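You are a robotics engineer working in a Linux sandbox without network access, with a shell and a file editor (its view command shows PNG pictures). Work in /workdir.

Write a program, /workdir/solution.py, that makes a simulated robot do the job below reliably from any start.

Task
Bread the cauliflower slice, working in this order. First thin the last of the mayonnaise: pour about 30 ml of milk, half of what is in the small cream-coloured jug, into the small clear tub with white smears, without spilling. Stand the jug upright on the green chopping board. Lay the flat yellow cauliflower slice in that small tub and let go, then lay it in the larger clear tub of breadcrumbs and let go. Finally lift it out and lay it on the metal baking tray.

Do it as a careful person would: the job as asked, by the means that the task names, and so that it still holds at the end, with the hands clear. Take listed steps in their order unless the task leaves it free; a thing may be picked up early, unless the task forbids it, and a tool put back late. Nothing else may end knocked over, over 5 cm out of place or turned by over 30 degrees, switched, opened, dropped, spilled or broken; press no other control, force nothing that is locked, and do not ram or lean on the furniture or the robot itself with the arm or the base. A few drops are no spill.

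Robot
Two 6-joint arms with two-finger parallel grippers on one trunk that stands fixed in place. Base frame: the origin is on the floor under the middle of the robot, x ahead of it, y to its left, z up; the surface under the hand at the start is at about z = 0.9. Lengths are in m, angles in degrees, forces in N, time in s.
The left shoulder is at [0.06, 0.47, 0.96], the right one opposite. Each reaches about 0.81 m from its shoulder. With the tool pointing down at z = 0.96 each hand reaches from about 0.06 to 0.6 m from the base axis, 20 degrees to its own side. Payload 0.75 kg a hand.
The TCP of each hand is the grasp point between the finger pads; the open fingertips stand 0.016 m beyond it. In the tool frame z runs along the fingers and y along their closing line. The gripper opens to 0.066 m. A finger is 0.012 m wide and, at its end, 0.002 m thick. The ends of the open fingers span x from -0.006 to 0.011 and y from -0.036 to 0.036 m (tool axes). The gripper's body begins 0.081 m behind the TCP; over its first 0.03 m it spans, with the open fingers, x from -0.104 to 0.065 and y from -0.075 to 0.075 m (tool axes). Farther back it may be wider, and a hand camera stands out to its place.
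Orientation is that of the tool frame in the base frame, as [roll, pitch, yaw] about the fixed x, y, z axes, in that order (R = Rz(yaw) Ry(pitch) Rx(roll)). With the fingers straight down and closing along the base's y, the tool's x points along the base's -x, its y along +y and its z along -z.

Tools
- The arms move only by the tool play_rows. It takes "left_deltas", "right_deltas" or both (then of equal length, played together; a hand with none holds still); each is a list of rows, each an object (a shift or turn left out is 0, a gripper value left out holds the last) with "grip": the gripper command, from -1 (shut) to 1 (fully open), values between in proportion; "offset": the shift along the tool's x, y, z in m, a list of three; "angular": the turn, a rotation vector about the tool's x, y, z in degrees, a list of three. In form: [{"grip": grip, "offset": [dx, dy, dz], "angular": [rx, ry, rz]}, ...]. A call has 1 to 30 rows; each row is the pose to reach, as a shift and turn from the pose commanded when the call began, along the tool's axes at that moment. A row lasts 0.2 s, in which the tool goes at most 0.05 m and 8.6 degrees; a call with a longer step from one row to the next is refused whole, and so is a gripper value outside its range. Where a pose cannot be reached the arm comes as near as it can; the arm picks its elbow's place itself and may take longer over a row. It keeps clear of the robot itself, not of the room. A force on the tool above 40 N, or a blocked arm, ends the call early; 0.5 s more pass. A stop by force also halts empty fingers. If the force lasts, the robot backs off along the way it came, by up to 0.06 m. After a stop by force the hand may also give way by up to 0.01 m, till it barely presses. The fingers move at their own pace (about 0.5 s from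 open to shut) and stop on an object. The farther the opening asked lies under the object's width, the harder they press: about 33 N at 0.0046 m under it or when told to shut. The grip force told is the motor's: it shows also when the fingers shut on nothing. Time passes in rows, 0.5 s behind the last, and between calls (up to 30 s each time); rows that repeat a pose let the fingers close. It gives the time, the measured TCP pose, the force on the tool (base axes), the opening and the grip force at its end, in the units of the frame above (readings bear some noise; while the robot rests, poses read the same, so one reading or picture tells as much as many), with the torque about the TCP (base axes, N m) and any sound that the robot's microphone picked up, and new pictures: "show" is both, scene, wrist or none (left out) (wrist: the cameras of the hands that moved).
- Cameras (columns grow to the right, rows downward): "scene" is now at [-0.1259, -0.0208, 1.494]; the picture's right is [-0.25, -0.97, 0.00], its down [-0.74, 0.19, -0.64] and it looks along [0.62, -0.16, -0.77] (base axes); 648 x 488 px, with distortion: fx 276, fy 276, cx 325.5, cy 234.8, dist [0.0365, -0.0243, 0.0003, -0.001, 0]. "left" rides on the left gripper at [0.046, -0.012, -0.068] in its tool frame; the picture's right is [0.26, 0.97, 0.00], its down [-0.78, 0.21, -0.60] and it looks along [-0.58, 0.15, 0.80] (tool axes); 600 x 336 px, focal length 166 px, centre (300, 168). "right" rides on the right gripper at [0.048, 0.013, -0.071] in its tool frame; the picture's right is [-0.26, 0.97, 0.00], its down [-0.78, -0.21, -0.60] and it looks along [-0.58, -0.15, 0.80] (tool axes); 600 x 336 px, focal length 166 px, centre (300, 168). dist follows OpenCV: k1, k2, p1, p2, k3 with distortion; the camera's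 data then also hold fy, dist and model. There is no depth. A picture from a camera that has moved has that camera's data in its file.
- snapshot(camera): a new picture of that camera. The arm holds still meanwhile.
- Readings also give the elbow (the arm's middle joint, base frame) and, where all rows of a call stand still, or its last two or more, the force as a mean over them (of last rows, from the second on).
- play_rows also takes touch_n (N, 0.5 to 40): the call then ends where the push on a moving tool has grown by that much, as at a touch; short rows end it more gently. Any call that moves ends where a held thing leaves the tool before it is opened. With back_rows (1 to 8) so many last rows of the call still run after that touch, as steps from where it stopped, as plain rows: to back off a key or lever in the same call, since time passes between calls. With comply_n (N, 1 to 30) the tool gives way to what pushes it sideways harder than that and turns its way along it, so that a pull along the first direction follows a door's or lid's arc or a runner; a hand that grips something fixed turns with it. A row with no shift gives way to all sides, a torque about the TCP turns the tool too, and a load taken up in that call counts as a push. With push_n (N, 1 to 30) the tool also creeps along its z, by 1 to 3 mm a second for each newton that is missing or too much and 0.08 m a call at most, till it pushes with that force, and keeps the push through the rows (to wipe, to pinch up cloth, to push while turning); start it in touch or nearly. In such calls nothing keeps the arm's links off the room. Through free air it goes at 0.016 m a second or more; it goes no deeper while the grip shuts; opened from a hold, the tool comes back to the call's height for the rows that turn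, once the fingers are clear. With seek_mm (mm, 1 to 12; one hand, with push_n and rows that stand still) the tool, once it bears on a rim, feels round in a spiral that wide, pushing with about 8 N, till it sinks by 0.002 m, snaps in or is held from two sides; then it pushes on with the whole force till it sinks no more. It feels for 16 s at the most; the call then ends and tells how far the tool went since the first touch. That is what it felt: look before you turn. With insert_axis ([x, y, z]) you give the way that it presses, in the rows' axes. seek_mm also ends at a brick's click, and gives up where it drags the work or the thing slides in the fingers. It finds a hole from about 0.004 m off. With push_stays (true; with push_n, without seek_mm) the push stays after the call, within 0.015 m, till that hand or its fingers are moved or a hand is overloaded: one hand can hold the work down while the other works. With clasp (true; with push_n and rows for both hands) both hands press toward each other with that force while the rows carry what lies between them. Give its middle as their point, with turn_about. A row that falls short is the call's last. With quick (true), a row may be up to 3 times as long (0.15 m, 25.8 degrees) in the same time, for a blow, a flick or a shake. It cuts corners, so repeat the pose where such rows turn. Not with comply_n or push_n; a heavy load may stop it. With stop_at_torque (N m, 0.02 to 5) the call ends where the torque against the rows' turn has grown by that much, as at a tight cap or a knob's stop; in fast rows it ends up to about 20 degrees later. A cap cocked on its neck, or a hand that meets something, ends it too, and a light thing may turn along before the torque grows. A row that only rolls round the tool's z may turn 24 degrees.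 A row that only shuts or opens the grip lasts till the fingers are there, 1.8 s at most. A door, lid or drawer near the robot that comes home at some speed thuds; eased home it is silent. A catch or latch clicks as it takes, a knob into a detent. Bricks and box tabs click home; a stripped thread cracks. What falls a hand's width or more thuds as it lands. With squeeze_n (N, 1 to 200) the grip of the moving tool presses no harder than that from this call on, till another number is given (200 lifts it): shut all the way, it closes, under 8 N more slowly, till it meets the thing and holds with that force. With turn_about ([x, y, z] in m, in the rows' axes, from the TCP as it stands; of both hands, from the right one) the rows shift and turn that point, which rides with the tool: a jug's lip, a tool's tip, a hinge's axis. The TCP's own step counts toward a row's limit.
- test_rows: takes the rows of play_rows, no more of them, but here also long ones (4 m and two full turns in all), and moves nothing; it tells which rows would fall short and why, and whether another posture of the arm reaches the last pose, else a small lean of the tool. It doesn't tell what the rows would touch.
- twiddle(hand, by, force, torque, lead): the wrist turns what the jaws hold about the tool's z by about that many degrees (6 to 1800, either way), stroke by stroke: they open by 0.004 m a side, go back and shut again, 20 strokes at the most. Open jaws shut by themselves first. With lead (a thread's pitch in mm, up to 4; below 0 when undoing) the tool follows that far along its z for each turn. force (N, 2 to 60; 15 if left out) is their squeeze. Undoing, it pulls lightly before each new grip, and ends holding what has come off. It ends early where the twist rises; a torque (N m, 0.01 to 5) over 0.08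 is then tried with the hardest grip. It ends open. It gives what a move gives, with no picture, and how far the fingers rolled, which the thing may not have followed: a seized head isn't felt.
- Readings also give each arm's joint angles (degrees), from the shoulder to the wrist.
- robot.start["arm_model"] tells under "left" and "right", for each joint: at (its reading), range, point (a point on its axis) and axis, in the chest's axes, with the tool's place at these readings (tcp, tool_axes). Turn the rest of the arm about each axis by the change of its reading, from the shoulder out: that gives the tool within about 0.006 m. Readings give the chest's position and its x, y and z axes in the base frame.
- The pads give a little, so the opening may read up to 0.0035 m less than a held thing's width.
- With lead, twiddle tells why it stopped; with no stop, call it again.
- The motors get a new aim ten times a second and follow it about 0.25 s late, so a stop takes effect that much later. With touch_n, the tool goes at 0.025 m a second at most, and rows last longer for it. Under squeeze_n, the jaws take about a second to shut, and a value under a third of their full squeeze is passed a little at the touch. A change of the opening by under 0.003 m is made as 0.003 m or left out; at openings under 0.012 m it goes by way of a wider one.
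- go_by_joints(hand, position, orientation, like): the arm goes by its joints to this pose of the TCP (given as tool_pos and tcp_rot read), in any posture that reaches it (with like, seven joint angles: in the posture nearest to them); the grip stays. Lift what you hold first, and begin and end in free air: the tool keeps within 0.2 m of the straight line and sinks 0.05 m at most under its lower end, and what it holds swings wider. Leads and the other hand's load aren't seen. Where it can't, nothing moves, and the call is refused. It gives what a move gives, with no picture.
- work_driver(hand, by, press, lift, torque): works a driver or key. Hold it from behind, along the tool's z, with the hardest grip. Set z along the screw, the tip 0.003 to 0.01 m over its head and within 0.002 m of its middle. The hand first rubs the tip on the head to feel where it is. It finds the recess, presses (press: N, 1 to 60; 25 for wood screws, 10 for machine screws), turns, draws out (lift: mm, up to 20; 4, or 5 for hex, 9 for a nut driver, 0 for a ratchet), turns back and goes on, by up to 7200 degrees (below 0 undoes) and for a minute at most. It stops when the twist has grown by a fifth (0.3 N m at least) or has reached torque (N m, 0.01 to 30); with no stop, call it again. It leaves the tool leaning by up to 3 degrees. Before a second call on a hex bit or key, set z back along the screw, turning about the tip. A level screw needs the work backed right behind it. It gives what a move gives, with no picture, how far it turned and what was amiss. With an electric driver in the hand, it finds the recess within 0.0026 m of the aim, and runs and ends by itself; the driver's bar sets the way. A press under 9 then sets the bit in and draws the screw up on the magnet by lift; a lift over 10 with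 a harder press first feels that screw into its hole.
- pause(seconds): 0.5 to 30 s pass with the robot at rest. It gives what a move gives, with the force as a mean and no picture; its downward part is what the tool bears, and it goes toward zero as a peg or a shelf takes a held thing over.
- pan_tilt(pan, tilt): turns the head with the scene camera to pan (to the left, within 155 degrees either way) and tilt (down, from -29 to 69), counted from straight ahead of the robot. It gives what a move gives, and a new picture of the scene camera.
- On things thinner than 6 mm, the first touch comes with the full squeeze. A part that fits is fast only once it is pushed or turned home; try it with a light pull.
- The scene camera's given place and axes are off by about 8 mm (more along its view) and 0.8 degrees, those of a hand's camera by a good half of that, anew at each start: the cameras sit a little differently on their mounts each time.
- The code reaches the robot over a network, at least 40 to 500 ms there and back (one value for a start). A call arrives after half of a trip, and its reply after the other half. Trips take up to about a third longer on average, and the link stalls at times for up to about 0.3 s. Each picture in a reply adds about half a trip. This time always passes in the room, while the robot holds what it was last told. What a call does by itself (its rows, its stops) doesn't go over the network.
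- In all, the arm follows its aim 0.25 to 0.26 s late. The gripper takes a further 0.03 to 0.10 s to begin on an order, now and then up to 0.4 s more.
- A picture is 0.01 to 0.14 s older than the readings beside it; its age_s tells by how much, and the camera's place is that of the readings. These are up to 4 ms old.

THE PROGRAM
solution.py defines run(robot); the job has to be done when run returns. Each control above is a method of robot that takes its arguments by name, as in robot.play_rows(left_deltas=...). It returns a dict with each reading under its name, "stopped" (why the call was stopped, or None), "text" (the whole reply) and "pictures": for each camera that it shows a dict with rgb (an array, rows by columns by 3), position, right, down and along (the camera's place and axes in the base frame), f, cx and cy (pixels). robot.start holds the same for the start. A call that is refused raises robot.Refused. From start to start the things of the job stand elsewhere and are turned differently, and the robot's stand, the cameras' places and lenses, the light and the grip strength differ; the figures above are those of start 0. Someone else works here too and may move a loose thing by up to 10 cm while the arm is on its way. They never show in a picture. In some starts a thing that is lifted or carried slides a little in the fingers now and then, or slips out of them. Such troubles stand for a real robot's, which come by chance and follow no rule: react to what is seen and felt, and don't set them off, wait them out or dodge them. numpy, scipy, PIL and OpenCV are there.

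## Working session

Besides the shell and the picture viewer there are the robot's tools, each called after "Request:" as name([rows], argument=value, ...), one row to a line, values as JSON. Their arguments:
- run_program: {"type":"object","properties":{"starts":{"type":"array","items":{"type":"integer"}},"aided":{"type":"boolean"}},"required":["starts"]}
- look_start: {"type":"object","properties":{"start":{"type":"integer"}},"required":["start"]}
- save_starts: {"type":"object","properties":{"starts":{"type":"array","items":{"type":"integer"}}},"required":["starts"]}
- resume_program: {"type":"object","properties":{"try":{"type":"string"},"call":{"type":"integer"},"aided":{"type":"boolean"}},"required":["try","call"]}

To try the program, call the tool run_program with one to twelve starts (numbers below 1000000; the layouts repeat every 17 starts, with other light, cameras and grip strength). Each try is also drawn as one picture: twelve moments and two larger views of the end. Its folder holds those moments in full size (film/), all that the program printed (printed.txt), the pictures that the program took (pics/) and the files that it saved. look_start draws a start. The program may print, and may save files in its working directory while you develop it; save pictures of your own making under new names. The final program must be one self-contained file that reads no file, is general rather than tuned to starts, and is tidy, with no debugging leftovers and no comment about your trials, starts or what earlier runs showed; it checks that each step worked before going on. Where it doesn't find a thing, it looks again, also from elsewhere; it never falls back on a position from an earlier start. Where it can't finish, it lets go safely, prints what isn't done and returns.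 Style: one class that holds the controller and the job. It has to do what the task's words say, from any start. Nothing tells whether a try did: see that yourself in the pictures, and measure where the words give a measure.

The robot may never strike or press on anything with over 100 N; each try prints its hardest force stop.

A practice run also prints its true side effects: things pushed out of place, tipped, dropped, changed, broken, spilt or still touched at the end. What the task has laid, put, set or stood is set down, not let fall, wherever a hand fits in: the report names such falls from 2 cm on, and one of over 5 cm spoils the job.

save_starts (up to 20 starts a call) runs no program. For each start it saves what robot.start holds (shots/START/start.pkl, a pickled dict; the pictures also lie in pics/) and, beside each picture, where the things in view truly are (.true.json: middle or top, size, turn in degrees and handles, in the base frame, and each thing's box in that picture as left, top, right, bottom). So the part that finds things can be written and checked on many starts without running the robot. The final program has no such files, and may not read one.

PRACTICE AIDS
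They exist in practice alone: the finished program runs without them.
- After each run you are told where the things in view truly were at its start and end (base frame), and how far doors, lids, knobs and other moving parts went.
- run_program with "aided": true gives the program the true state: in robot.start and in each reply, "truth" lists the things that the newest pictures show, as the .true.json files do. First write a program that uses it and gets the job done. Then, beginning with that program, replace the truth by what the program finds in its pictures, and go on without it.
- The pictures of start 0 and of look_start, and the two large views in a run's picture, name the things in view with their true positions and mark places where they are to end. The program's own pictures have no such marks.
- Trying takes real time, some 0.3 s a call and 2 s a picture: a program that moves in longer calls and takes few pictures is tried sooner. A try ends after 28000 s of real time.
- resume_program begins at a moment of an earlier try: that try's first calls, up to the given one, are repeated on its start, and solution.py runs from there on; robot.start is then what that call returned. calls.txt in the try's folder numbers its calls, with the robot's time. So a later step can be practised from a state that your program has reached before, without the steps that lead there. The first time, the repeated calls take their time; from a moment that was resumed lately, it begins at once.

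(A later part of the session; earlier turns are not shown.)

```bash
cd /workdir && cat p2.py
```

```text
    # ------------------------------------------------------------ the jug

    def posture(self, p, R):
        """Joint angles for a pose with the wrist bent the usual way, or None."""
        radial = heading(p - self.shoulder)
        aside = wrap(heading(R[:, 2]) - radial)
        bent = np.clip(2 * aside, -70, 70)
        q = self.solve(p, R, np.array([radial - 0.4 * aside, 20, 85, bent, 50, -1.2 * bent]))
        return q if q is not None and abs(aside) < 100 and q[4] > 10 else None

    @staticmethod
    def neck_grip(jug, azimuth):
        R = tool_axes(azimuth, 25)
        return standing(jug)[0] + JUG_NECK - R @ PAD, R

    def way_to_neck(self, jug):
        """The azimuth that suits the arm best, of those that keep the fingers off spout and handle."""
        options = []
        for azimuth in jug[2] + np.add.outer([0, 180], [-20, -10, 0, 10, 20]).ravel():
            q = self.posture(*self.neck_grip(jug, azimuth))
            if q is not None:
                options.append((abs(q[4] - 30) + max(45 - q[2], 0), azimuth))
        if not options:
            raise RuntimeError("the jug is out of the arm's reach")
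        return min(options)[1]

    def look_at_jug(self):
        """Look at the jug from beside; gives its x, y, yaw and height over the counter."""
        jug = self.find("jug")
        self.bend_wrist_down()
        self.rise()
        radial = heading(jug[:2] - self.shoulder[:2])
        aside = wrap(jug[2] + 90 - radial, 180)
        for most, back in ((40, 0.13), (25, 0.18), (10, 0.22)):
            azimuth = radial + np.clip(aside, -most, most)
            view = np.r_[jug[:2], COUNTER + 0.2] - yawed(azimuth) @ [back, 0, 0]
            q = self.posture(view, tool_axes(azimuth, 60))
            if q is not None:
                self.swing(q)
                wrist = self.look(learn=True)
                seen = self.see("jug", [self.scene(), wrist], around(jug, 0.18))
                if seen is not None:
                    return np.r_[seen, self.floor_under(seen) - COUNTER]
        raise RuntimeError("the jug is not where it was")

    def take_jug(self):
        """Measure the jug from nearer and nearer, take it by its neck and lift it."""
        self.grip(OPEN)
        jug = self.look_at_jug()
        azimuth = self.way_to_neck(jug)
        p, R = self.neck_grip(jug, azimuth)
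        near = p - 0.12 * R[:, 2] + 0.05 * UP, tool_axes(azimuth, 42)
        if self.trace([near]) is None:
            self.swing(self.posture(near[0] + 0.05 * UP, near[1]))
        self.move(near)
        for back, shift, spin in ((0.12, 0.012, 5), (0.075, 0.005, 2), (0.045, 0.002, 1)):
            p, R = self.neck_grip(jug, azimuth)
            self.move((p - back * R[:, 2], R), step=0.012, within=0.0015 if back < 0.05 else None)
            before = jug
            jug, fit = fit_jug([self.look()], standing, jug, np.array([shift, shift, spin, 0.002]))
            self.note("jug", jug.round(4), round(fit, 2))
            if fit < 0.55 or np.linalg.norm(jug[:2] - before[:2]) > 3 * shift:
                raise RuntimeError("the jug is not where it was")
        p, R = self.neck_grip(jug, azimuth)
        self.move((p, R), step=0.006, within=0.0015)
        self.note("at", ((self.pose()[0] - p) @ R * 1000).round(1), self.joints().round())
        self.grip(0, rows=8, squeeze_n=GENTLE)
        self.note("grip", self.now["right_opening"], self.now["right_grip_force"])
        if self.now["right_opening"] > 0.064:
            raise RuntimeError("the fingers missed the jug's neck")
        self.places["jug"] = jug[:3]
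        self.take("jug", *standing(jug))
        self.check_hold()
        self.move((p + 0.07 * UP, R), step=0.008)

    def measure_held_jug(self):
        """Find how the jug lies in the fingers; tells whether it could be made out."""
        cam = self.look()
        (p, R), axes = self.held_pose(), self.pose()[1]

        def pose_of(x):
            frame = turn(axes @ np.radians(x[3:])) @ R
            return p + R @ (JUG_NECK + x[:3]) - frame @ JUG_NECK, frame

        for slide in (0, -0.008, -0.016, -0.022):
            x, fit = fit_jug([cam], pose_of, np.array([0, 0, slide, 0, 0, 0]),
                             np.array([0.003, 0.002, 0.005, 1, 8, 1]), (20, 10, 5, 3))
            self.note("held", np.round(x[:3] * 1000, 1), np.round(x[3:], 1), round(fit, 2))
            if fit > 0.62:
                self.take("jug", *pose_of(x))
                return True
        return False

    def check_jug_grip(self, seen=True):
        """Stand the jug down again if it has slid or swung in the fingers."""
        slid = np.linalg.norm(self.held[0] + self.held[1] @ JUG_NECK - PAD)
        self.note("slid", round(slid * 1000, 1))
        if not seen or slid > 0.009 or self.held_pose()[1][2, 2] < np.cos(np.radians(10)):
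            self.put_back()
            raise RuntimeError("the jug doesn't sit well in the fingers")

    def hold_jug(self):
        if self.holds != "jug":
            self.take_jug()
        self.check_jug_grip(self.measure_held_jug())

    def bend_wrist_left(self):
        """Swing the hand from right to left through the straight wrist: from there it can roll to pour."""
        if self.joints()[4] > 0:
            p, R = self.pose()
            aside = wrap(heading(R[:, 2]) - heading(p - self.shoulder))
            right, ahead, left = (yawed(angle - aside) @ R for angle in (-22, 0, 28))
            if aside > -8:
                self.move((p, ahead @ turn([0, np.radians(18), 0])), angle=2)
            self.move((p, right), angle=2)
            q = self.joints()
            goal = self.solve(p, left, q * [1, 1, 1, 1, -1, 1])
            if goal is None:
                raise RuntimeError("a place that the arm needs is out of its reach")
            self.follow(np.linspace(q, goal, 16)[1:], free=True)
            self.note("flipped", q.round(), goal.round(), self.joints().round())
            self.aim = inverse(self.arm, *forward(self.arm, self.aim)[:2], self.joints())[0]
            if self.joints()[4] > 0:
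                raise RuntimeError("the wrist doesn't swing over")

    def pouring(self, tub, tilt):
        """Tool pose with the jug's lip over the tub, and jug and hand just above the rim.

        The jug tilts toward the lower finger, so that its weight doesn't twist it in the grip.
        """
        lean = yawed(POUR_HEADING) @ turn([0, np.radians(tilt), 0])
        foot = np.r_[tub[:2], 0] - yawed(POUR_HEADING) @ [0.006, 0, 0] - lean @ JUG_WALL[-1]
        p, R = self.holding(foot, lean @ yawed(15 - heading(self.held[1][1])))
        lowest = min(foot[2] + (JUG_WALL @ lean[2]).min() - np.interp(tilt, (0, 50), (0.042, 0.022)),
                     p[2] + (HAND @ R[2]).min() - 0.012)
        return p + (SMALL_TUB.z - lowest) * UP, R

    def jug_tilt(self):
        """How far the held jug leans the way it pours."""
        ahead, _, up = self.held_pose()[1][:, 2] @ yawed(POUR_HEADING)
        return np.degrees(np.arctan2(ahead, up))

    def tilt_jug(self, tub, tilt, **options):
        now = self.jug_tilt()
        tilts = np.linspace(now, tilt, int(abs(tilt - now) / 15) + 2)[1:]
        self.move(*[self.pouring(tub, t) for t in tilts], **options)

    def watch_tub(self, tub):
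        """Lightness of the small tub's floor. The tub has to be under the jug's lip still."""
        scene = self.scene()
        place = self.see("small tub", [scene], around(tub, 0.19))
        floor = tub_floor(scene, tub)
        self.note("floor", round(self.jug_tilt(), 1), round(floor.mean(), 3), round(float(np.median(floor)), 2))
        if place is None or np.linalg.norm(place[:2] - tub[:2]) > 0.015:
            raise RuntimeError("the small tub is not where it was")
        return floor.mean()

    def tilt_to_first_drop(self, tub):
        """Tilt the jug little by little; gives the tilt at which the tub's floor began to grow lighter."""
        tilts, floors = [], []
        for tilt in np.arange(63, 92, TILT_STEP):
            self.move(self.pouring(tub, tilt), angle=0.4)
            tilts.append(self.jug_tilt())
            floors.append(self.watch_tub(tub))
            rise = floors / np.median(floors[-8:])
            if rise[-1] > 1.04:
                dry = np.flatnonzero(rise < 1.02)[-1]
                return np.interp(1.02, rise[dry:dry + 2], tilts[dry:dry + 2])
        raise RuntimeError("no milk comes out of the jug")

    def tilt_to_dose(self, tub):
        """The tilt of the first drop tells the fill, and from it follows the tilt that lets the dose out."""
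        self.tilt_jug(tub, 50, step=0.01, angle=3, within=0.004)
        self.measure_held_jug()
        self.watch_tub(tub)
        self.tilt_jug(tub, 62, angle=1.5, within=0.004)
        self.first_drop = self.first_drop or self.tilt_to_first_drop(tub)
        fill = np.interp(self.first_drop, TILTS, KEPT)
        last = np.interp(fill - (0.75 * DOSE + 0.25 * fill / 2), KEPT[::-1], TILTS[::-1])
        self.note("first drop", round(self.first_drop, 1), "fill", round(fill), "last", round(last, 1))
        tilt = self.jug_tilt()
        while self.jug_tilt() < last - 0.4 and tilt < last + 3:
            tilt += min(TILT_STEP, last - self.jug_tilt())
            self.move(self.pouring(tub, tilt), angle=0.4)
            self.watch_tub(tub)
        self.now = self.robot.pause(seconds=3)
        self.note("end tilt", round(self.jug_tilt(), 1))

    def pour_milk(self):
        """Pour the dose into the small tub, right the jug, and see that the milk is there."""
        self.hold_jug()
        self.bend_wrist_left()
        tub = self.find("small tub")
        self.move(self.pouring(tub, 0), step=0.012, angle=3)
        self.grip(0, rows=3, squeeze_n=FIRM)
        self.note("firm", self.now["right_opening"], self.now["right_grip_force"])
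        self.measure_held_jug()
        self.check_jug_grip()
        try:
            self.tilt_to_dose(tub)
        finally:
            self.tilt_jug(tub, min(self.jug_tilt(), 60), angle=3)
            self.now = self.robot.pause(seconds=1)
            self.tilt_jug(tub, 0, step=0.012, angle=3)
        self.note("pool", np.median(tub_floor(self.scene(), tub)).round(2))
        if np.median(tub_floor(self.scene(), self.find("small tub"))) < 1.45:
            self.first_drop = None
            raise RuntimeError("the milk doesn't cover the tub's floor")

    def jug_stand(self, board):
        """The place on the board that is best for the arm, well inside and away from the slice."""
        options, q = [], self.joints()
        for u in np.linspace(-0.11, 0.11, 12):
            for v in np.linspace(-0.06, 0.06, 7):
                xy = board[:2] + yawed(board[2])[:2, :2] @ [u, v]
                room = min(-outside(BOARD, board, xy), 0.07)
                apart = min(np.linalg.norm(xy - self.places["slice"][:2]), 0.21)
                for turned in (12, 24, 36):
                    place = np.r_[xy, heading(xy - self.shoulder[:2]) + turned - heading(self.held[1][2])]
                    if np.linalg.norm(xy - self.shoulder[:2]) < 0.82:
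                        low = self.solve(*self.holding(*standing(place, BOARD.z + 0.03)), q)
                        if low is not None:
                            ease = min(low[2], 50) + min(abs(low[4]), 24) / 2 - turned / 20
                            options.append((room + 0.6 * apart + 0.002 * ease, place))
        for _, place in sorted(options, key=lambda option: -option[0]):
            p, R = self.holding(*standing(place, BOARD.z))
            above = p + 0.06 * UP + 0.03 * unit(np.r_[self.shoulder[:2] - place[:2], 0]), R
            if self.trace([above, (p + 0.03 * UP, R), (p, R), (p - 0.07 * R[:, 2], R)]) is not None:
                return place, above
        raise RuntimeError("the board is out of the arm's reach")

    def carry_jug_to_board(self):
        if self.holds != "jug":
            self.hold_jug()
        self.bend_wrist_left()
        board = self.find("board")
        self.find("slice")
        place, above = self.jug_stand(board)
        self.note("stand", place.round(3), round(-outside(BOARD, board, place), 3))
        self.move(above, step=0.015, angle=3)
        self.measure_held_jug()
        board = self.see("board", [self.scene()], around(board, 0.3))
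        if board is None or outside(BOARD, board, place) > -0.032:
            raise RuntimeError("the board is not where it was")
        self.set_jug_down(place, BOARD.z)

    def jug_on_board(self):
        """Swing the arm aside and see whether the jug stands upright and well within the board."""
        self.rise()
        self.swing(np.r_[10, self.joints()[1:]])
        return outside(BOARD, self.find("board"), self.find("jug")) < -0.025

    def stand_jug(self):
        """Stand the jug on the board, and see that it stands there."""
        if self.holds == "jug" or not self.jug_on_board():
            self.carry_jug_to_board()
            if not self.jug_on_board():
                raise RuntimeError("the jug doesn't stand on the board")

    def set_jug_down(self, place, z):
        """Lower the jug till it stands, open and draw the fingers back."""
        p, R = self.holding(*standing(place, z))
        self.move((p + 0.02 * UP, R), step=0.008, within=0.003)
        self.move((p - 0.004 * UP, R), step=0.004, free=False)
        self.note("jug down", ((self.pose()[0] - p) * 1000).round(1), self.joints().round())
        if self.pose()[0][2] - p[2] > 0.012:
            raise RuntimeError("the jug doesn't come down")
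        self.release(OPEN - 0.003, OPEN)
        p = p + 0.006 * UP
        self.move((p - 0.006 * R[:, 2], R), (p - 0.085 * R[:, 2], R), step=0.006)
```

```bash
cd /workdir && cat p3.py dev.py
```

```text
    # ------------------------------------------------------------ the slice

    def floor_under(self, place):
        """Height of what a thing at this place lies on."""
        for name, shape, height in (("small tub", SMALL_TUB, 0.004), ("crumb tub", CRUMB_TUB, 0.004),
                                    ("tray", TRAY, 0.004), ("board", BOARD, 0.007)):
            if name in self.places and outside(shape, self.places[name], place) < 0:
                return COUNTER + height
        return COUNTER

    def way_to_slice(self, place, leans):
        """Tool poses to look at the slice, to come down on it and to pinch its middle, or None."""
        radial = unit(np.r_[place[:2] - self.shoulder[:2], 0])
        azimuth = heading(radial) + wrap(place[2] - heading(radial), 180)
        for least_bend in (35, 24, 16):
            for lean in leans:
                for aslant in (0, 3, 6):
                    R = turn(np.radians(aslant) * np.cross(radial, UP)) @ tool_axes(azimuth, 90 - lean)
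                    p = np.r_[place[:2], self.floor_under(place) + 0.008 + 0.0004 * aslant] - R @ PINCH
                    poses = [(p + 0.085 * UP - 0.03 * radial, R), (p + 0.03 * UP, R), (p, R)]
                    q = self.solve(*poses[0], np.r_[heading(radial), DOWNWARD, heading(radial) - azimuth])
                    path = None if q is None else self.trace(poses, q)
                    if path is not None and path[:, 2].min() > least_bend:
                        return Record(posture=q, view=poses[0], above=poses[1], pinch=poses[2])
        return None

    def draw_slice_in(self, place):
        """With the open fingers, rake a slice toward the arm that lies too far off for a pinch."""
        radial = unit(np.r_[place[:2] - self.shoulder[:2], 0])
        depth = np.hypot(*(radial @ yawed(place[2]))[:2] * SLICE.size)
        edge = np.r_[place[:2], self.floor_under(place) + 0.011] + depth * radial
        pull = np.linalg.norm(place[:2] - self.shoulder[:2]) - 0.565
        steep = tool_axes(heading(radial), 70)
        end = edge + (0.01 - pull) * radial - steep @ PINCH
        for lean in (25, 30, 35, 40):
            R = tool_axes(heading(radial), 90 - lean)
            start = edge + 0.03 * radial - R @ PINCH
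            poses = [(start + 0.11 * UP - 0.08 * radial, R), (start + 0.025 * UP, R), (start, R),
                     (end, steep), (end + 0.02 * UP + 0.012 * radial, steep),
                     (end + 0.09 * UP - 0.02 * radial, steep)]
            q = self.solve(*poses[0], np.r_[heading(radial), DOWNWARD, 0])
            path = None if q is None else self.trace(poses, q)
            if pull > 0 and path is not None and path[:, 2].min() > 18:
                self.rise()
                self.swing(q)
                self.move(poses[1], within=0.003)
                return self.move(*poses[2:], step=0.007, free=False)
        raise RuntimeError("the slice is out of the arm's reach")

    def look_at_slice(self, place, floor, learn=False):
        """The slice's place as the hand's camera sees it, and by how much that differs from `place`."""
        seen = self.see("slice", [self.look(learn)], around(place, 0.14), z=floor + 0.014)
        if seen is None:
            raise RuntimeError("the slice is not where it was")
        turned = abs(np.radians(wrap(seen[2] - place[2], 180)))
        return seen, np.linalg.norm(seen[:2] - place[:2]) + 0.03 * turned

    def come_over_slice(self, leans):
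        """Bring the open fingers just over the slice's middle, looking on the way. Gives its place."""
        place = self.find("slice")
        for _ in range(6):
            floor = self.floor_under(place)
            way = self.way_to_slice(place, leans)
            if way is None:
                self.draw_slice_in(place)
                place = self.find("slice")
                continue
            if np.linalg.norm(self.pose()[0] - way.view[0]) > 0.08 or self.trace([way.view]) is None:
                self.rise()
                inward = unit((self.shoulder - way.view[0]) * [1, 1, 0])
                self.swing(self.solve(way.view[0] + 0.05 * (UP + inward), way.view[1], way.posture))
            self.move(way.view)
            place, change = self.look_at_slice(place, floor, learn=len(self.views) < 8)
            way = self.way_to_slice(place, leans)
            if way is None or change > 0.03:
                continue
            if np.linalg.norm(turn_vector(way.above[1] @ self.pose()[1].T)) > 1:
                continue
            self.move(way.above, step=0.012, within=0.002)
            seen, change = self.look_at_slice(place, floor)
            self.note("above", ((seen - place)[:2] @ yawed(place[2])[:2, :2] * 1000).round(1), round(wrap(seen[2] - place[2], 180), 1))
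            if change < 0.01:
                return place
            self.move(way.view, step=0.012)
            place = seen
        raise RuntimeError("the slice doesn't stay in its place")

    def take_slice(self, leans):
        """Pinch the slice gently across its middle and lift it."""
        self.grip(OPEN)
        self.bend_wrist_down()
        place = self.come_over_slice(leans)
        way = self.way_to_slice(place, leans)
        self.move(way.pinch, step=0.005, free=False)
        self.note("pinch", ((self.pose()[0] - way.pinch[0]) * 1000).round(1), self.joints().round())
        if self.pose()[0][2] - way.pinch[0][2] > 0.007:
            raise RuntimeError("a finger came down on the slice")
        self.grip(0, rows=8, squeeze_n=5.5)
        self.note("grip", self.now["right_opening"], self.now["right_grip_force"])
        self.take("slice", np.r_[place[:2], self.floor_under(place)], yawed(heading(-way.pinch[1][:, 0])))
        self.check_hold()
        self.move(way.above, step=0.005)
        self.move(way.view, step=0.012)

    def slice_goal(self, name):
        """Where the slice is to lie: along a diagonal of a tub, or on the near part of the tray."""
        place = self.places[name]
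        radial = heading(place[:2] - self.shoulder[:2])
        if name == "tray":
            axes = yawed(place[2])[:2, :2]
            room = np.subtract(TRAY.size, 0.09)
            xy = place[:2] + axes @ np.clip((self.shoulder[:2] - place[:2]) @ axes, -room, room)
            return np.r_[xy, heading(xy - self.shoulder[:2])]
        return np.r_[place[:2], radial + wrap(place[2] + 45 - radial, 90)]

    def laying(self, place, z):
        """Tool pose that lays the held slice here; where the arm is too short, its far end a little raised."""
        foot, level = standing(place, z)
        radial = unit((foot - self.shoulder) * [1, 1, 0])
        for lean in (0, 4, 8, 12):
            p, R = self.holding(foot, turn(np.radians(lean) * np.cross(radial, UP)) @ level)
            q = self.solve(p + 0.045 * UP, R, np.r_[heading(radial), DOWNWARD, heading(radial) - place[2]])
            if q is not None and q[2] > 33:
                break
        self.note("laying", lean, None if q is None else q.round())
        return p, R

    def lay_slice(self, name):
        """Carry the slice over its goal, look again, lower it till it lies and let go."""
        if self.see(name, [self.scene()]) is None and name not in self.places:
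            self.find(name)
        for _ in range(3):
            goal = self.slice_goal(name)
            p, R = self.laying(goal, COUNTER + 0.004)
            radial = unit((p - self.shoulder) * [1, 1, 0])
            self.carry(p + 0.075 * UP - 0.02 * radial, R)
            cams = [self.scene(), self.look()]
            self.measure_held_slice(cams[1])
            if self.see(name, cams, around(self.places[name], 0.36 if name == "tray" else 0.24)) is None:
                self.find(name)
            elif np.linalg.norm(self.slice_goal(name)[:2] - goal[:2]) < 0.02:
                break
        else:
            raise RuntimeError(f"the {name} doesn't stay in its place")
        self.set_slice_down(self.slice_goal(name), COUNTER + 0.004)

    def carry(self, p, R):
        """Take the held slice to this pose on a level above the tubs."""
        at, frame = self.pose()
        self.move((np.r_[at[:2], max(at[2], p[2])], frame), (p, R), step=0.02, angle=5)

    def measure_held_slice(self, cam):
        """Find how the slice lies in the fingers."""
        p, R = self.held_pose()
        place, score = see_slice([cam], around(p, 0.09), p[2] + 0.014)
        self.note("held slice", ((place[:2] - p[:2]) @ R[:2, :2] * 1000).round(1), round(wrap(place[2] - heading(R[:, 0]), 180), 1), round(float(score), 2))
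        if score > 0.45:
            self.take("slice", np.r_[place[:2], p[2]], yawed(wrap(place[2] - heading(R[:, 0]), 180)) @ R)

    def set_slice_down(self, place, z):
        """Lower the slice till it lies, let go and lift the hand clear."""
        p, R = self.laying(place, z)
        self.move((p + 0.045 * UP, R), step=0.012, within=0.002)
        self.move((p - 0.003 * UP, R), step=0.005, free=False)
        self.note("lay", ((self.pose()[0] - p) * 1000).round(1), self.joints().round())
        if self.pose()[0][2] - p[2] > 0.014:
            raise RuntimeError("the slice doesn't come down")
        self.release(OPEN)
        self.move((p + 0.03 * UP, R), step=0.005)
        self.move((p + 0.085 * UP - 0.03 * unit((p - self.shoulder) * [1, 1, 0]), R), step=0.012)

    def put_slice(self, name, shape):
        """Lay the slice in a tub or on the tray, and see that it lies there."""
        if self.holds != "slice":
            self.take_slice((20, 25) if name == "tray" else (0, 5, 10, 15, 20, 25, 30))
        self.lay_slice(name)
        laid = self.slice_goal(name)
        cams = [self.scene(), self.look()]
        place = self.see("slice", cams[::-1], around(laid, 0.12), z=COUNTER + 0.018)
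        self.see(name, cams, around(self.places[name], 0.36 if name == "tray" else 0.24))
        if place is None or outside(shape, self.places[name], place) > -0.05:
            raise RuntimeError(f"the slice doesn't lie where it should at the {name}")

    # ------------------------------------------------------------ the job

    def recover(self):
        """After a mishap: free an empty hand from what it is near, and lift it."""
        if self.holds is None and self.pose()[0][2] < COUNTER + 0.1:
            self.grip(OPEN, rows=3)
            p, R = self.pose()
            self.move((p - 0.06 * R[:, 2], R), step=0.008)
        self.rise()

    def put_back(self):
        """Set the held thing down where it was taken from."""
        place = self.places[self.holds]
        if self.holds == "jug":
            place = np.r_[place[:2], heading(self.held_pose()[1][:, 0])]
        z = self.floor_under(place)
        p, R = self.holding(*standing(place, z))
        self.move((p + 0.06 * UP, R), step=0.012, angle=3)
        (self.set_jug_down if self.holds == "jug" else self.set_slice_down)(place, z)

    def let_go(self):
        """Leave the hand empty and clear of everything."""
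        if self.holds:
            self.put_back()
        self.bend_wrist_down()
        self.rise()
        self.swing(PARKED)

    def attempt(self, step, tries):
        """Do a step, again after each mishap. Gives the last mishap, or None once it has worked."""
        mishap = None
        for _ in range(tries):
            try:
                if mishap:
                    with suppress(RuntimeError):
                        self.recover()
                return step()
            except (RuntimeError, ValueError, cv2.error, self.robot.Refused) as trouble:
                mishap = trouble
                self.note("MISHAP", trouble)
        return mishap

    def work(self):
        steps = {"look over the counter": self.survey,
                 "pour the milk into the small tub": self.pour_milk,
                 "stand the jug on the board": self.stand_jug,
                 "lay the slice in the small tub": lambda: self.put_slice("small tub", SMALL_TUB),
                 "lay the slice in the breadcrumbs": lambda: self.put_slice("crumb tub", CRUMB_TUB),
                 "lay the slice on the tray": lambda: self.put_slice("tray", TRAY)}
        for number, step in enumerate(steps.values()):
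            self.note("==== STEP", number)
            mishap = self.attempt(step, 5)
            if mishap:
                print(f"Not done, as {mishap}:", "; ".join(list(steps)[number:]))
                break
        mishap = self.attempt(self.let_go, 2)
        if mishap:
            print(f"The hand is not clear, as {mishap}")


def run(robot):
    Cook(robot).work()


# ---- development only
import pickle, time
from PIL import Image
np.set_printoptions(suppress=True,linewidth=200)
LOG=open('log.txt','w')
def _note(self,*w):
    print(round(self.now['clock'],1),*w,file=LOG,flush=True)
    if w[0] in ('STOP','MISHAP','first drop'): print(round(self.now['clock'],1),*w)
    if w[0]=='==== STEP':
        pickle.dump({k:v for k,v in vars(self).items() if k!='robot'},open(f'state{w[1]}.pkl','wb')); print('   calls',CALLS[0],file=LOG)
Cook.note=_note
CALLS=[0]
class Spy:
    def __init__(s,r): s.r=r; s.start=r.start; s.Refused=r.Refused; s.last={}
    def __getattr__(s,n):
        def f(**k):
            CALLS[0]+=1; out=getattr(s.r,n)(**k)
            for t in out.get('truth') or []:
                if 'centre' in t and t['name'] in ('milk jug','mayonnaise tub','narrow cauliflower slice','crumb tub','chopping board','baking tray'):
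                    v=(t['centre'],t['yaw'],t['tilt'],t['foot_top_z'])
                    o=s.last.get(t['name'])
                    if o is None or np.abs(np.subtract(o[0],v[0])).max()>0.0025 or abs(o[1]-v[1])>2 or o[2]!=v[2]: print('      TRUE',t['name'],*v,file=LOG,flush=True); s.last[t['name']]=v
            if out.get('sound') or 'sound' in out.get('text',''): print('      SOUND',[l for l in out['text'].split('\n') if 'sound' in l],file=LOG)
            return out
        return f
def restore(robot,path):
    c=Cook.__new__(Cook); vars(c).update(pickle.load(open(path,'rb'))); c.robot=Spy(robot); c.now={**c.now,**robot.start}; return c
def run(robot):
    Cook(Spy(robot)).work()
```

```bash
cd /workdir && grep -vE "  it|calib|settled|see small" runs/051_start89/log.txt | cut -c1-220 | tail -70
```

```text
270.0 grip 0.0568 4.9
      TRUE narrow cauliflower slice [0.419, -0.169, 0.912] -136.0 1 [0.904, 0.921]
272.7 STOP stopped in row 6 (right hand): the held thing left the tool; the commanded pose is now the measured one [5.7, 4.4, 2.7] 0.0376 [38. 24. 78.  5. 79. -7.]
272.7 MISHAP the slice is not in the fingers
278.7 see slice [ 0.426 -0.175 46.931] 0.82
280.5 see slice [ 0.421 -0.176 44.417] 0.86
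283.3 see slice [ 0.422 -0.175 44.14 ] 0.82
283.3 above [ 1.4 -0.2] -0.3
285.4 pinch [0.9 0.5 7.2] [38. 24. 81.  5. 74. -3.]
285.4 MISHAP a finger came down on the slice
291.6 see slice [ 0.426 -0.175 46.824] 0.82
293.4 see slice [ 0.421 -0.176 44.222] 0.86
296.3 see slice [ 0.423 -0.175 44.696] 0.82
296.3 above [ 1.7 -0.9] 0.5
298.4 pinch [1.8 1.3 4.2] [38. 25. 81.  5. 74. -3.]
      TRUE narrow cauliflower slice [0.418, -0.169, 0.912] -136.0 0 [0.904, 0.92]
301.6 grip 0.0568 5.3
      TRUE narrow cauliflower slice [0.419, -0.169, 0.94] -136.0 0 [0.931, 0.948]
      TRUE mayonnaise tub [0.426, -0.17, 0.92] -91.0 0 [0.9, 0.94]
      TRUE narrow cauliflower slice [0.424, -0.167, 0.913] -146.0 1 [0.904, 0.921]
305.9 STOP stopped in row 6 (right hand): the held thing left the tool; the commanded pose is now the measured one [-0.1, -0.1, 0.4] 0.0404 [38. 16. 79.  5. 85. -3.]
305.9 MISHAP the slice is not in the fingers
309.0 see slice [ 0.433 -0.173 35.724] 0.8
310.8 see slice [ 0.428 -0.173 34.966] 0.86
312.9 see slice [ 0.428 -0.173 34.112] 0.83
312.9 above [ 0.4 -0. ] -0.9
315.2 pinch [ 0.4 -0.4  2.3] [38. 26. 79.  5. 75.  6.]
      TRUE narrow cauliflower slice [0.424, -0.167, 0.912] -146.0 0 [0.904, 0.92]
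318.2 grip 0.0572 4.2
      TRUE narrow cauliflower slice [0.424, -0.168, 0.94] -146.0 0 [0.932, 0.949]
      TRUE narrow cauliflower slice [0.403, -0.185, 0.994] -146.0 1 [0.986, 1.003]
322.0 see crumb tub [ 0.345 -0.412 79.143] 1.17
322.0 laying 0 [ 11.  -9. 119.   5.  71. -21.]
      TRUE narrow cauliflower slice [0.322, -0.409, 0.986] -147.0 0 [0.978, 0.995]
326.2 held slice [-1.8 -1.1] -0.9 0.69
326.2 see crumb tub [ 0.345 -0.412 78.23 ] 0.82
326.2 laying 0 [ 11.  -9. 118.   5.  71. -20.]
      TRUE narrow cauliflower slice [0.342, -0.404, 0.957] -147.0 0 [0.949, 0.965]
      TRUE narrow cauliflower slice [0.344, -0.404, 0.912] -147.0 0 [0.904, 0.92]
332.9 lay [ 0.8  1.5 -1.2] [ 11.  -5. 124.   6.  62. -21.]
333.6 eased 0.9206 [-4.9, -0.5, -2.0]
      TRUE narrow cauliflower slice [0.345, -0.404, 0.913] -147.0 1 [0.904, 0.921]
334.8 opened 0.9208 0.0656
      TRUE narrow cauliflower slice [0.345, -0.404, 0.913] -147.0 0 [0.904, 0.921]
338.7 see slice [ 0.344 -0.41  34.15 ] 0.83
338.7 see crumb tub [ 0.345 -0.412 77.737] 0.92
338.7 ==== STEP 5
   calls 225
340.7 see slice [ 0.348 -0.41  32.495] 0.68
342.8 see slice [ 0.343 -0.411 32.801] 0.8
352.6 see slice [ 0.345 -0.41  33.066] 0.73
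352.6 above [ 2.3 -0.6] 0.3
354.6 pinch [0.3 0.7 0.9] [  4. -17. 138.  20.  43. -35.]
357.4 grip 0.0584 4.6
      TRUE narrow cauliflower slice [0.345, -0.4, 0.942] -146.0 0 [0.934, 0.951]
      TRUE narrow cauliflower slice [0.317, -0.408, 0.997] -146.0 0 [0.989, 1.005]
361.2 see tray [ 0.67  -0.262 90.67 ] 0.79
361.2 laying 0 [ 9. 32. 64.  6. 65.  2.]
      TRUE narrow cauliflower slice [0.609, -0.36, 0.99] -169.0 1 [0.981, 0.999]
365.4 held slice [1.5 0.6] 1.0 0.67
365.4 see tray [ 0.669 -0.265 88.928] 0.7
365.4 laying 0 [ 9. 30. 66.  5. 64.  3.]
      TRUE narrow cauliflower slice [0.623, -0.357, 0.96] -170.0 1 [0.951, 0.969]
      TRUE narrow cauliflower slice [0.621, -0.357, 0.913] -170.0 1 [0.904, 0.921]
372.4 lay [-0.7  2.8  0.7] [ 9. 32. 72.  6. 56.  2.]
373.3 eased 0.9238 [-2.9, -1.5, -4.0]
      TRUE narrow cauliflower slice [0.621, -0.357, 0.912] -169.0 0 [0.904, 0.92]
374.5 opened 0.9242 0.066
378.4 see slice [ 0.622 -0.365  9.551] 0.82
378.4 see tray [ 0.669 -0.265 88.632] 0.69
```

```bash
cd /workdir && grep -vE "  it|calib|settled|see small" runs/051_start89/log.txt | cut -c1-200 | sed -n '/STEP 3/,/270.0 grip/p'; grep -h " pinch " runs/051_*/log.txt runs/050_*/log.txt | awk '{print}' | sed 's/.*pinch \[//; s/\].*//' | awk '{print $3}' | sort -n | tr '\n' ' '
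```

```text
161.8 ==== STEP 3
   calls 114
168.1 see slice [  0.36  -0.   147.86] 0.8
172.8 see slice [  0.361  -0.001 147.036] 0.81
185.9 see slice [  0.362  -0.003 146.085] 0.87
194.1 see slice [  0.362  -0.002 146.16 ] 0.84
194.1 above [ 0.4 -1.2] 0.1
196.3 pinch [0.4 0.1 7.3] [ 56.  45.  46.   5.  89. -87.]
196.3 MISHAP a finger came down on the slice
203.1 see slice [  0.358  -0.    147.817] 0.81
214.1 see slice [  0.362  -0.002 147.715] 0.78
219.4 see slice [  0.362  -0.001 146.097] 0.85
219.4 above [-0.1 -0.7] -1.6
221.4 pinch [1.8 0.1 7.8] [56. 45. 45.  5. 89. 91.]
221.4 MISHAP a finger came down on the slice
228.1 see slice [  0.358  -0.    147.742] 0.81
230.1 see slice [  0.361  -0.002 147.991] 0.78
233.9 see slice [  0.361  -0.002 146.179] 0.84
233.9 above [ 0.2 -0.2] -1.8
235.9 pinch [0.3 1.3 4.8] [56. 46. 45.  5. 89. 91.]
238.6 grip 0.0564 5.1
      TRUE narrow cauliflower slice [0.356, 0.003, 0.932] 145.0 0 [0.924, 0.94]
      TRUE narrow cauliflower slice [0.342, -0.021, 0.989] 145.0 0 [0.981, 0.998]
242.1 laying 0 [38. 23. 75.  6. 83. -2.]
      TRUE narrow cauliflower slice [0.405, -0.181, 0.988] -141.0 1 [0.979, 0.997]
247.1 held slice [-0.7 -0.4] -6.4 0.73
247.1 laying 0 [ 38.  23.  74.   6.  83. -11.]
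      TRUE narrow cauliflower slice [0.42, -0.171, 0.957] -133.0 1 [0.948, 0.965]
      TRUE narrow cauliflower slice [0.421, -0.17, 0.913] -133.0 1 [0.904, 0.922]
253.9 lay [1.3 0.3 1.1] [ 38.  25.  80.   6.  75. -11.]
254.7 eased 0.9282 [-1.9, -1.4, -5.1]
255.8 opened 0.9286 0.066
259.5 see slice [ 0.424 -0.176 48.375] 0.88
259.5 ==== STEP 4
   calls 168
261.9 see slice [ 0.428 -0.175 50.348] 0.81
263.3 see slice [ 0.423 -0.177 48.072] 0.86
265.4 see slice [ 0.424 -0.176 48.82 ] 0.84
265.4 above [ 1.2 -0.6] 0.7
267.4 pinch [0.4 0.9 2.1] [38. 25. 81.  5. 74. -7.]
      TRUE narrow cauliflower slice [0.42, -0.169, 0.912] -132.0 0 [0.904, 0.921]
270.0 grip 0.0568 4.9
-1.4 -1.3 -1. -0.8 -0.7 -0.7 -0.7 -0.7 -0.4 -0.4 -0.4 -0.3 -0.2 -0.2 -0.1 -0. 0. 0.2 0.2 0.2 0.2 0.3 0.3 0.3 0.4 0.4 0.5 0.5 0.5 0.5 0.6 0.6 0.6 0.6 0.7 0.7 0.9 0.9 0.9 0.9 0.9 1. 1.1 1.3 1.5 1.6 1.8 2.1 2.3 2.4 3.7 4.2 4.8 5.9 7.2 7.3 7.8 
```

```bash
cd /workdir && for s in 60 93 61; do echo "== $s"; grep -E "floor|first drop|end tilt|held \[|slid|firm|pool|TRUE milk" runs/051_start$s/log.txt | cut -c1-160 | sed -n '1,75p' | awk '/firm/{f=1} f' | head -60; done
```

```text
== 60
66.8 firm 0.0578 32.5
66.8 held [-2.6 -1.2 -6.3] [ 0.5  0.8 -0.3] 0.7
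66.8 slid 7.4
      TRUE milk jug [0.49, -0.272, 1.009] 81.0 49 [0.945, 1.074]
81.3 held [-1.1 -0.2 -1.2] [ 0.8 -1.4 -0.2] 0.66
81.3 floor 49.4 1.293 1.29
      TRUE milk jug [0.49, -0.271, 1.004] 82.0 59 [0.942, 1.066]
      TRUE milk jug [0.489, -0.27, 1.005] 82.0 60 [0.943, 1.067]
96.2 floor 62.6 1.287 1.28
      TRUE milk jug [0.489, -0.272, 1.003] 82.0 61 [0.942, 1.064]
98.3 floor 63.2 1.288 1.28
      TRUE milk jug [0.489, -0.271, 1.002] 82.0 62 [0.941, 1.063]
100.8 floor 64.2 1.287 1.29
      TRUE milk jug [0.488, -0.27, 1.001] 82.0 63 [0.941, 1.062]
103.4 floor 65.2 1.286 1.29
      TRUE milk jug [0.49, -0.271, 1.002] 82.0 64 [0.942, 1.061]
105.9 floor 66.4 1.287 1.29
      TRUE milk jug [0.489, -0.272, 1.0] 82.0 65 [0.941, 1.06]
108.5 floor 67.4 1.287 1.29
      TRUE milk jug [0.489, -0.272, 1.0] 82.0 66 [0.941, 1.059]
110.9 floor 68.3 1.287 1.28
      TRUE milk jug [0.489, -0.271, 1.001] 82.0 67 [0.942, 1.059]
113.4 floor 69.6 1.287 1.28
      TRUE milk jug [0.488, -0.271, 0.999] 82.0 68 [0.941, 1.057]
115.6 floor 70.2 1.285 1.29
      TRUE milk jug [0.487, -0.27, 1.0] 83.0 69 [0.942, 1.057]
117.9 floor 71.4 1.285 1.28
      TRUE milk jug [0.487, -0.269, 1.0] 83.0 70 [0.943, 1.056]
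120.3 floor 72.6 1.285 1.28
      TRUE milk jug [0.488, -0.27, 1.0] 83.0 71 [0.944, 1.056]
122.6 floor 73.6 1.286 1.28
      TRUE milk jug [0.488, -0.27, 0.997] 83.0 72 [0.941, 1.053]
124.9 floor 74.3 1.284 1.28
127.2 floor 74.8 1.283 1.28
      TRUE milk jug [0.486, -0.27, 0.997] 83.0 74 [0.943, 1.052]
130.1 floor 76.3 1.283 1.28
      TRUE milk jug [0.486, -0.27, 0.998] 83.0 75 [0.945, 1.051]
132.6 floor 77.4 1.308 1.3
      TRUE milk jug [0.486, -0.27, 0.999] 83.0 76 [0.946, 1.052]
135.0 floor 78.5 1.425 1.43
135.0 first drop 77.5 fill 49 last 84.6
      TRUE milk jug [0.485, -0.27, 0.995] 83.0 76 [0.942, 1.047]
137.1 floor 78.4 1.436 1.43
      TRUE milk jug [0.485, -0.27, 0.994] 83.0 77 [0.942, 1.046]
139.8 floor 79.4 1.368 1.36
      TRUE milk jug [0.485, -0.269, 0.997] 84.0 79 [0.946, 1.048]
142.4 floor 81.1 1.331 1.33
144.7 floor 81.6 1.548 1.58
      TRUE milk jug [0.484, -0.269, 0.998] 84.0 80 [0.948, 1.048]
147.0 floor 82.5 1.766 1.82
      TRUE milk jug [0.484, -0.269, 1.0] 84.0 82 [0.952, 1.049]
149.6 floor 84.0 1.907 1.94
152.0 floor 84.2 1.968 2.0
156.4 end tilt 84.3
      TRUE milk jug [0.493, -0.271, 1.008] 81.0 58 [0.945, 1.071]
      TRUE milk jug [0.464, -0.27, 1.025] 80.0 2 [0.972, 1.078]
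      TRUE milk jug [0.465, -0.27, 1.025] 80.0 3 [0.972, 1.078]
166.9 pool 1.99
      TRUE milk jug [0.424, 0.121, 1.01] 52.0 2 [0.958, 1.063]
181.0 held [-3.9 -1.4 -2.7] [-0.2 -4.4  0.3] 0.71
== 93
73.2 firm 0.0589 24.3
73.2 held [ 0.1  0.3 -0.4] [ 0.1  2.7 -0.1] 0.76
73.2 slid 1.1
      TRUE milk jug [0.557, -0.216, 1.007] 85.0 49 [0.942, 1.073]
89.5 held [ 0.4 -0.   0. ] [0.2 0.3 0.1] 0.68
89.5 floor 49.7 1.269 1.26
      TRUE milk jug [0.558, -0.215, 1.002] 85.0 61 [0.941, 1.063]
      TRUE milk jug [0.558, -0.214, 1.003] 85.0 62 [0.943, 1.064]
95.7 floor 62.6 1.263 1.25
      TRUE milk jug [0.557, -0.214, 1.003] 85.0 63 [0.943, 1.063]
98.2 floor 63.4 1.266 1.25
      TRUE milk jug [0.557, -0.213, 1.003] 85.0 64 [0.944, 1.062]
101.1 floor 64.8 1.266 1.25
      TRUE milk jug [0.557, -0.213, 1.002] 85.0 65 [0.943, 1.061]
103.6 floor 65.7 1.264 1.25
      TRUE milk jug [0.557, -0.214, 1.002] 84.0 66 [0.944, 1.061]
106.1 floor 66.6 1.264 1.25
      TRUE milk jug [0.557, -0.214, 1.001] 84.0 67 [0.942, 1.059]
108.7 floor 67.4 1.263 1.25
      TRUE milk jug [0.556, -0.213, 1.0] 84.0 68 [0.942, 1.057]
111.5 floor 68.5 1.264 1.25
      TRUE milk jug [0.556, -0.213, 0.999] 84.0 69 [0.942, 1.056]
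114.3 floor 69.6 1.263 1.25
      TRUE milk jug [0.557, -0.213, 0.999] 84.0 70 [0.942, 1.055]
116.9 floor 70.5 1.263 1.25
      TRUE milk jug [0.556, -0.213, 0.999] 84.0 71 [0.943, 1.055]
119.7 floor 71.6 1.263 1.25
      TRUE milk jug [0.556, -0.214, 0.998] 84.0 72 [0.942, 1.053]
122.5 floor 72.6 1.264 1.25
      TRUE milk jug [0.557, -0.212, 0.998] 88.0 72 [0.943, 1.053]
      TRUE milk jug [0.557, -0.212, 0.998] 88.0 73 [0.944, 1.053]
125.2 floor 73.7 1.262 1.25
      TRUE milk jug [0.556, -0.212, 0.999] 88.0 74 [0.945, 1.053]
127.8 floor 75.0 1.262 1.25
130.1 floor 75.7 1.263 1.25
      TRUE milk jug [0.555, -0.211, 0.998] 88.0 75 [0.945, 1.051]
132.6 floor 76.8 1.307 1.32
      TRUE milk jug [0.555, -0.211, 0.999] 88.0 76 [0.946, 1.051]
      TRUE milk jug [0.555, -0.211, 0.998] 88.0 77 [0.946, 1.051]
135.2 floor 77.8 1.368 1.36
135.2 first drop 76.3 fill 54 last 83.3
137.5 floor 78.6 1.356 1.35
      TRUE milk jug [0.554, -0.211, 0.997] 87.0 78 [0.946, 1.048]
140.0 floor 79.6 1.32 1.3
      TRUE milk jug [0.554, -0.21, 0.997] 87.0 79 [0.946, 1.047]
142.6 floor 80.6 1.32 1.29
      TRUE milk jug [0.554, -0.21, 0.997] 87.0 80 [0.947, 1.047]
145.1 floor 81.6 1.497 1.52
      TRUE milk jug [0.553, -0.211, 0.997] 87.0 81 [0.947, 1.046]
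147.5 floor 82.5 1.758 1.83
      TRUE milk jug [0.553, -0.21, 0.996] 87.0 82 [0.947, 1.045]
150.2 floor 83.2 1.769 1.85
154.9 end tilt 83.2
      TRUE milk jug [0.56, -0.212, 1.004] 88.0 59 [0.943, 1.065]
      TRUE milk jug [0.532, -0.21, 1.026] 87.0 3 [0.972, 1.079]
165.3 pool 1.88
      TRUE milk jug [0.378, 0.166, 1.014] 66.0 3 [0.96, 1.067]
178.4 held [-0.3 -0.3 -0.8] [-0.3 -4.3  0.2] 0.77
      TRUE milk jug [0.392, 0.191, 0.974] 65.0 1 [0.923, 1.025]
      TRUE milk jug [0.392, 0.192, 0.957] 65.0 0 [0.907, 1.007]
== 61
77.5 firm 0.0602 31.0
77.5 held [0.6 0.2 0. ] [-0.1  1.3  0. ] 0.75
77.5 slid 2.5
      TRUE milk jug [0.381, -0.223, 1.013] 79.0 50 [0.949, 1.077]
90.8 held [0.1 0.  0.1] [0.2 0.1 0. ] 0.78
90.8 floor 50.1 1.257 1.21
      TRUE milk jug [0.382, -0.222, 1.009] 80.0 62 [0.948, 1.069]
      TRUE milk jug [0.38, -0.223, 1.007] 80.0 63 [0.946, 1.067]
103.1 floor 62.4 1.256 1.21
      TRUE milk jug [0.381, -0.223, 1.006] 80.0 64 [0.947, 1.066]
105.4 floor 63.8 1.255 1.21
      TRUE milk jug [0.38, -0.222, 1.005] 80.0 65 [0.946, 1.064]
107.3 floor 64.7 1.252 1.2
      TRUE milk jug [0.381, -0.222, 1.007] 81.0 66 [0.948, 1.066]
109.2 floor 66.0 1.255 1.2
      TRUE milk jug [0.38, -0.222, 1.005] 81.0 67 [0.947, 1.064]
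110.9 floor 66.7 1.254 1.2
      TRUE milk jug [0.38, -0.221, 1.004] 81.0 68 [0.947, 1.062]
112.7 floor 67.5 1.255 1.21
      TRUE milk jug [0.38, -0.222, 1.003] 80.0 69 [0.946, 1.06]
114.8 floor 68.7 1.253 1.21
      TRUE milk jug [0.38, -0.223, 1.002] 80.0 70 [0.946, 1.059]
116.6 floor 69.7 1.251 1.2
      TRUE milk jug [0.381, -0.224, 1.003] 81.0 71 [0.947, 1.059]
118.4 floor 70.8 1.251 1.2
      TRUE milk jug [0.379, -0.222, 1.002] 81.0 72 [0.947, 1.058]
120.4 floor 71.6 1.252 1.2
      TRUE milk jug [0.38, -0.222, 1.001] 81.0 73 [0.946, 1.056]
122.4 floor 72.9 1.253 1.21
      TRUE milk jug [0.379, -0.221, 1.0] 81.0 74 [0.945, 1.054]
124.5 floor 73.4 1.253 1.2
      TRUE milk jug [0.379, -0.221, 1.001] 81.0 75 [0.948, 1.055]
126.8 floor 74.8 1.25 1.2
      TRUE milk jug [0.379, -0.222, 1.002] 82.0 76 [0.949, 1.055]
128.8 floor 76.1 1.26 1.21
      TRUE milk jug [0.379, -0.222, 1.002] 81.0 77 [0.949, 1.054]
130.5 floor 76.8 1.35 1.38
130.5 first drop 76.3 fill 55 last 83.2
      TRUE milk jug [0.377, -0.221, 1.001] 82.0 78 [0.949, 1.053]
132.2 floor 77.6 1.389 1.39
133.9 floor 78.1 1.338 1.32
      TRUE milk jug [0.378, -0.22, 0.998] 82.0 79 [0.948, 1.049]
136.2 floor 79.3 1.347 1.33
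      TRUE milk jug [0.376, -0.222, 0.999] 82.0 81 [0.949, 1.048]
138.4 floor 80.5 1.743 1.85
140.5 floor 81.1 1.699 1.8
      TRUE milk jug [0.374, -0.221, 0.998] 82.0 82 [0.949, 1.046]
142.5 floor 82.1 1.944 1.95
      TRUE milk jug [0.375, -0.22, 1.001] 82.0 84 [0.954, 1.048]
144.7 floor 83.5 1.92 1.95
148.6 end tilt 83.5
      TRUE milk jug [0.381, -0.222, 1.009] 80.0 60 [0.947, 1.07]
      TRUE milk jug [0.355, -0.219, 1.028] 78.0 1 [0.977, 1.078]
157.2 pool 1.92
      TRUE milk jug [0.384, 0.161, 1.011] 58.0 3 [0.957, 1.065]
169.4 held [-4.3 -2.  -3.5] [-1.   3.7 -0. ] 0.74
      TRUE milk jug [0.399, 0.194, 0.975] 57.0 1 [0.924, 1.026]
      TRUE milk jug [0.397, 0.192, 0.957] 58.0 3 [0.904, 1.011]
      TRUE milk jug [0.396, 0.188, 0.957] 58.0 0 [0.907, 1.007]
```

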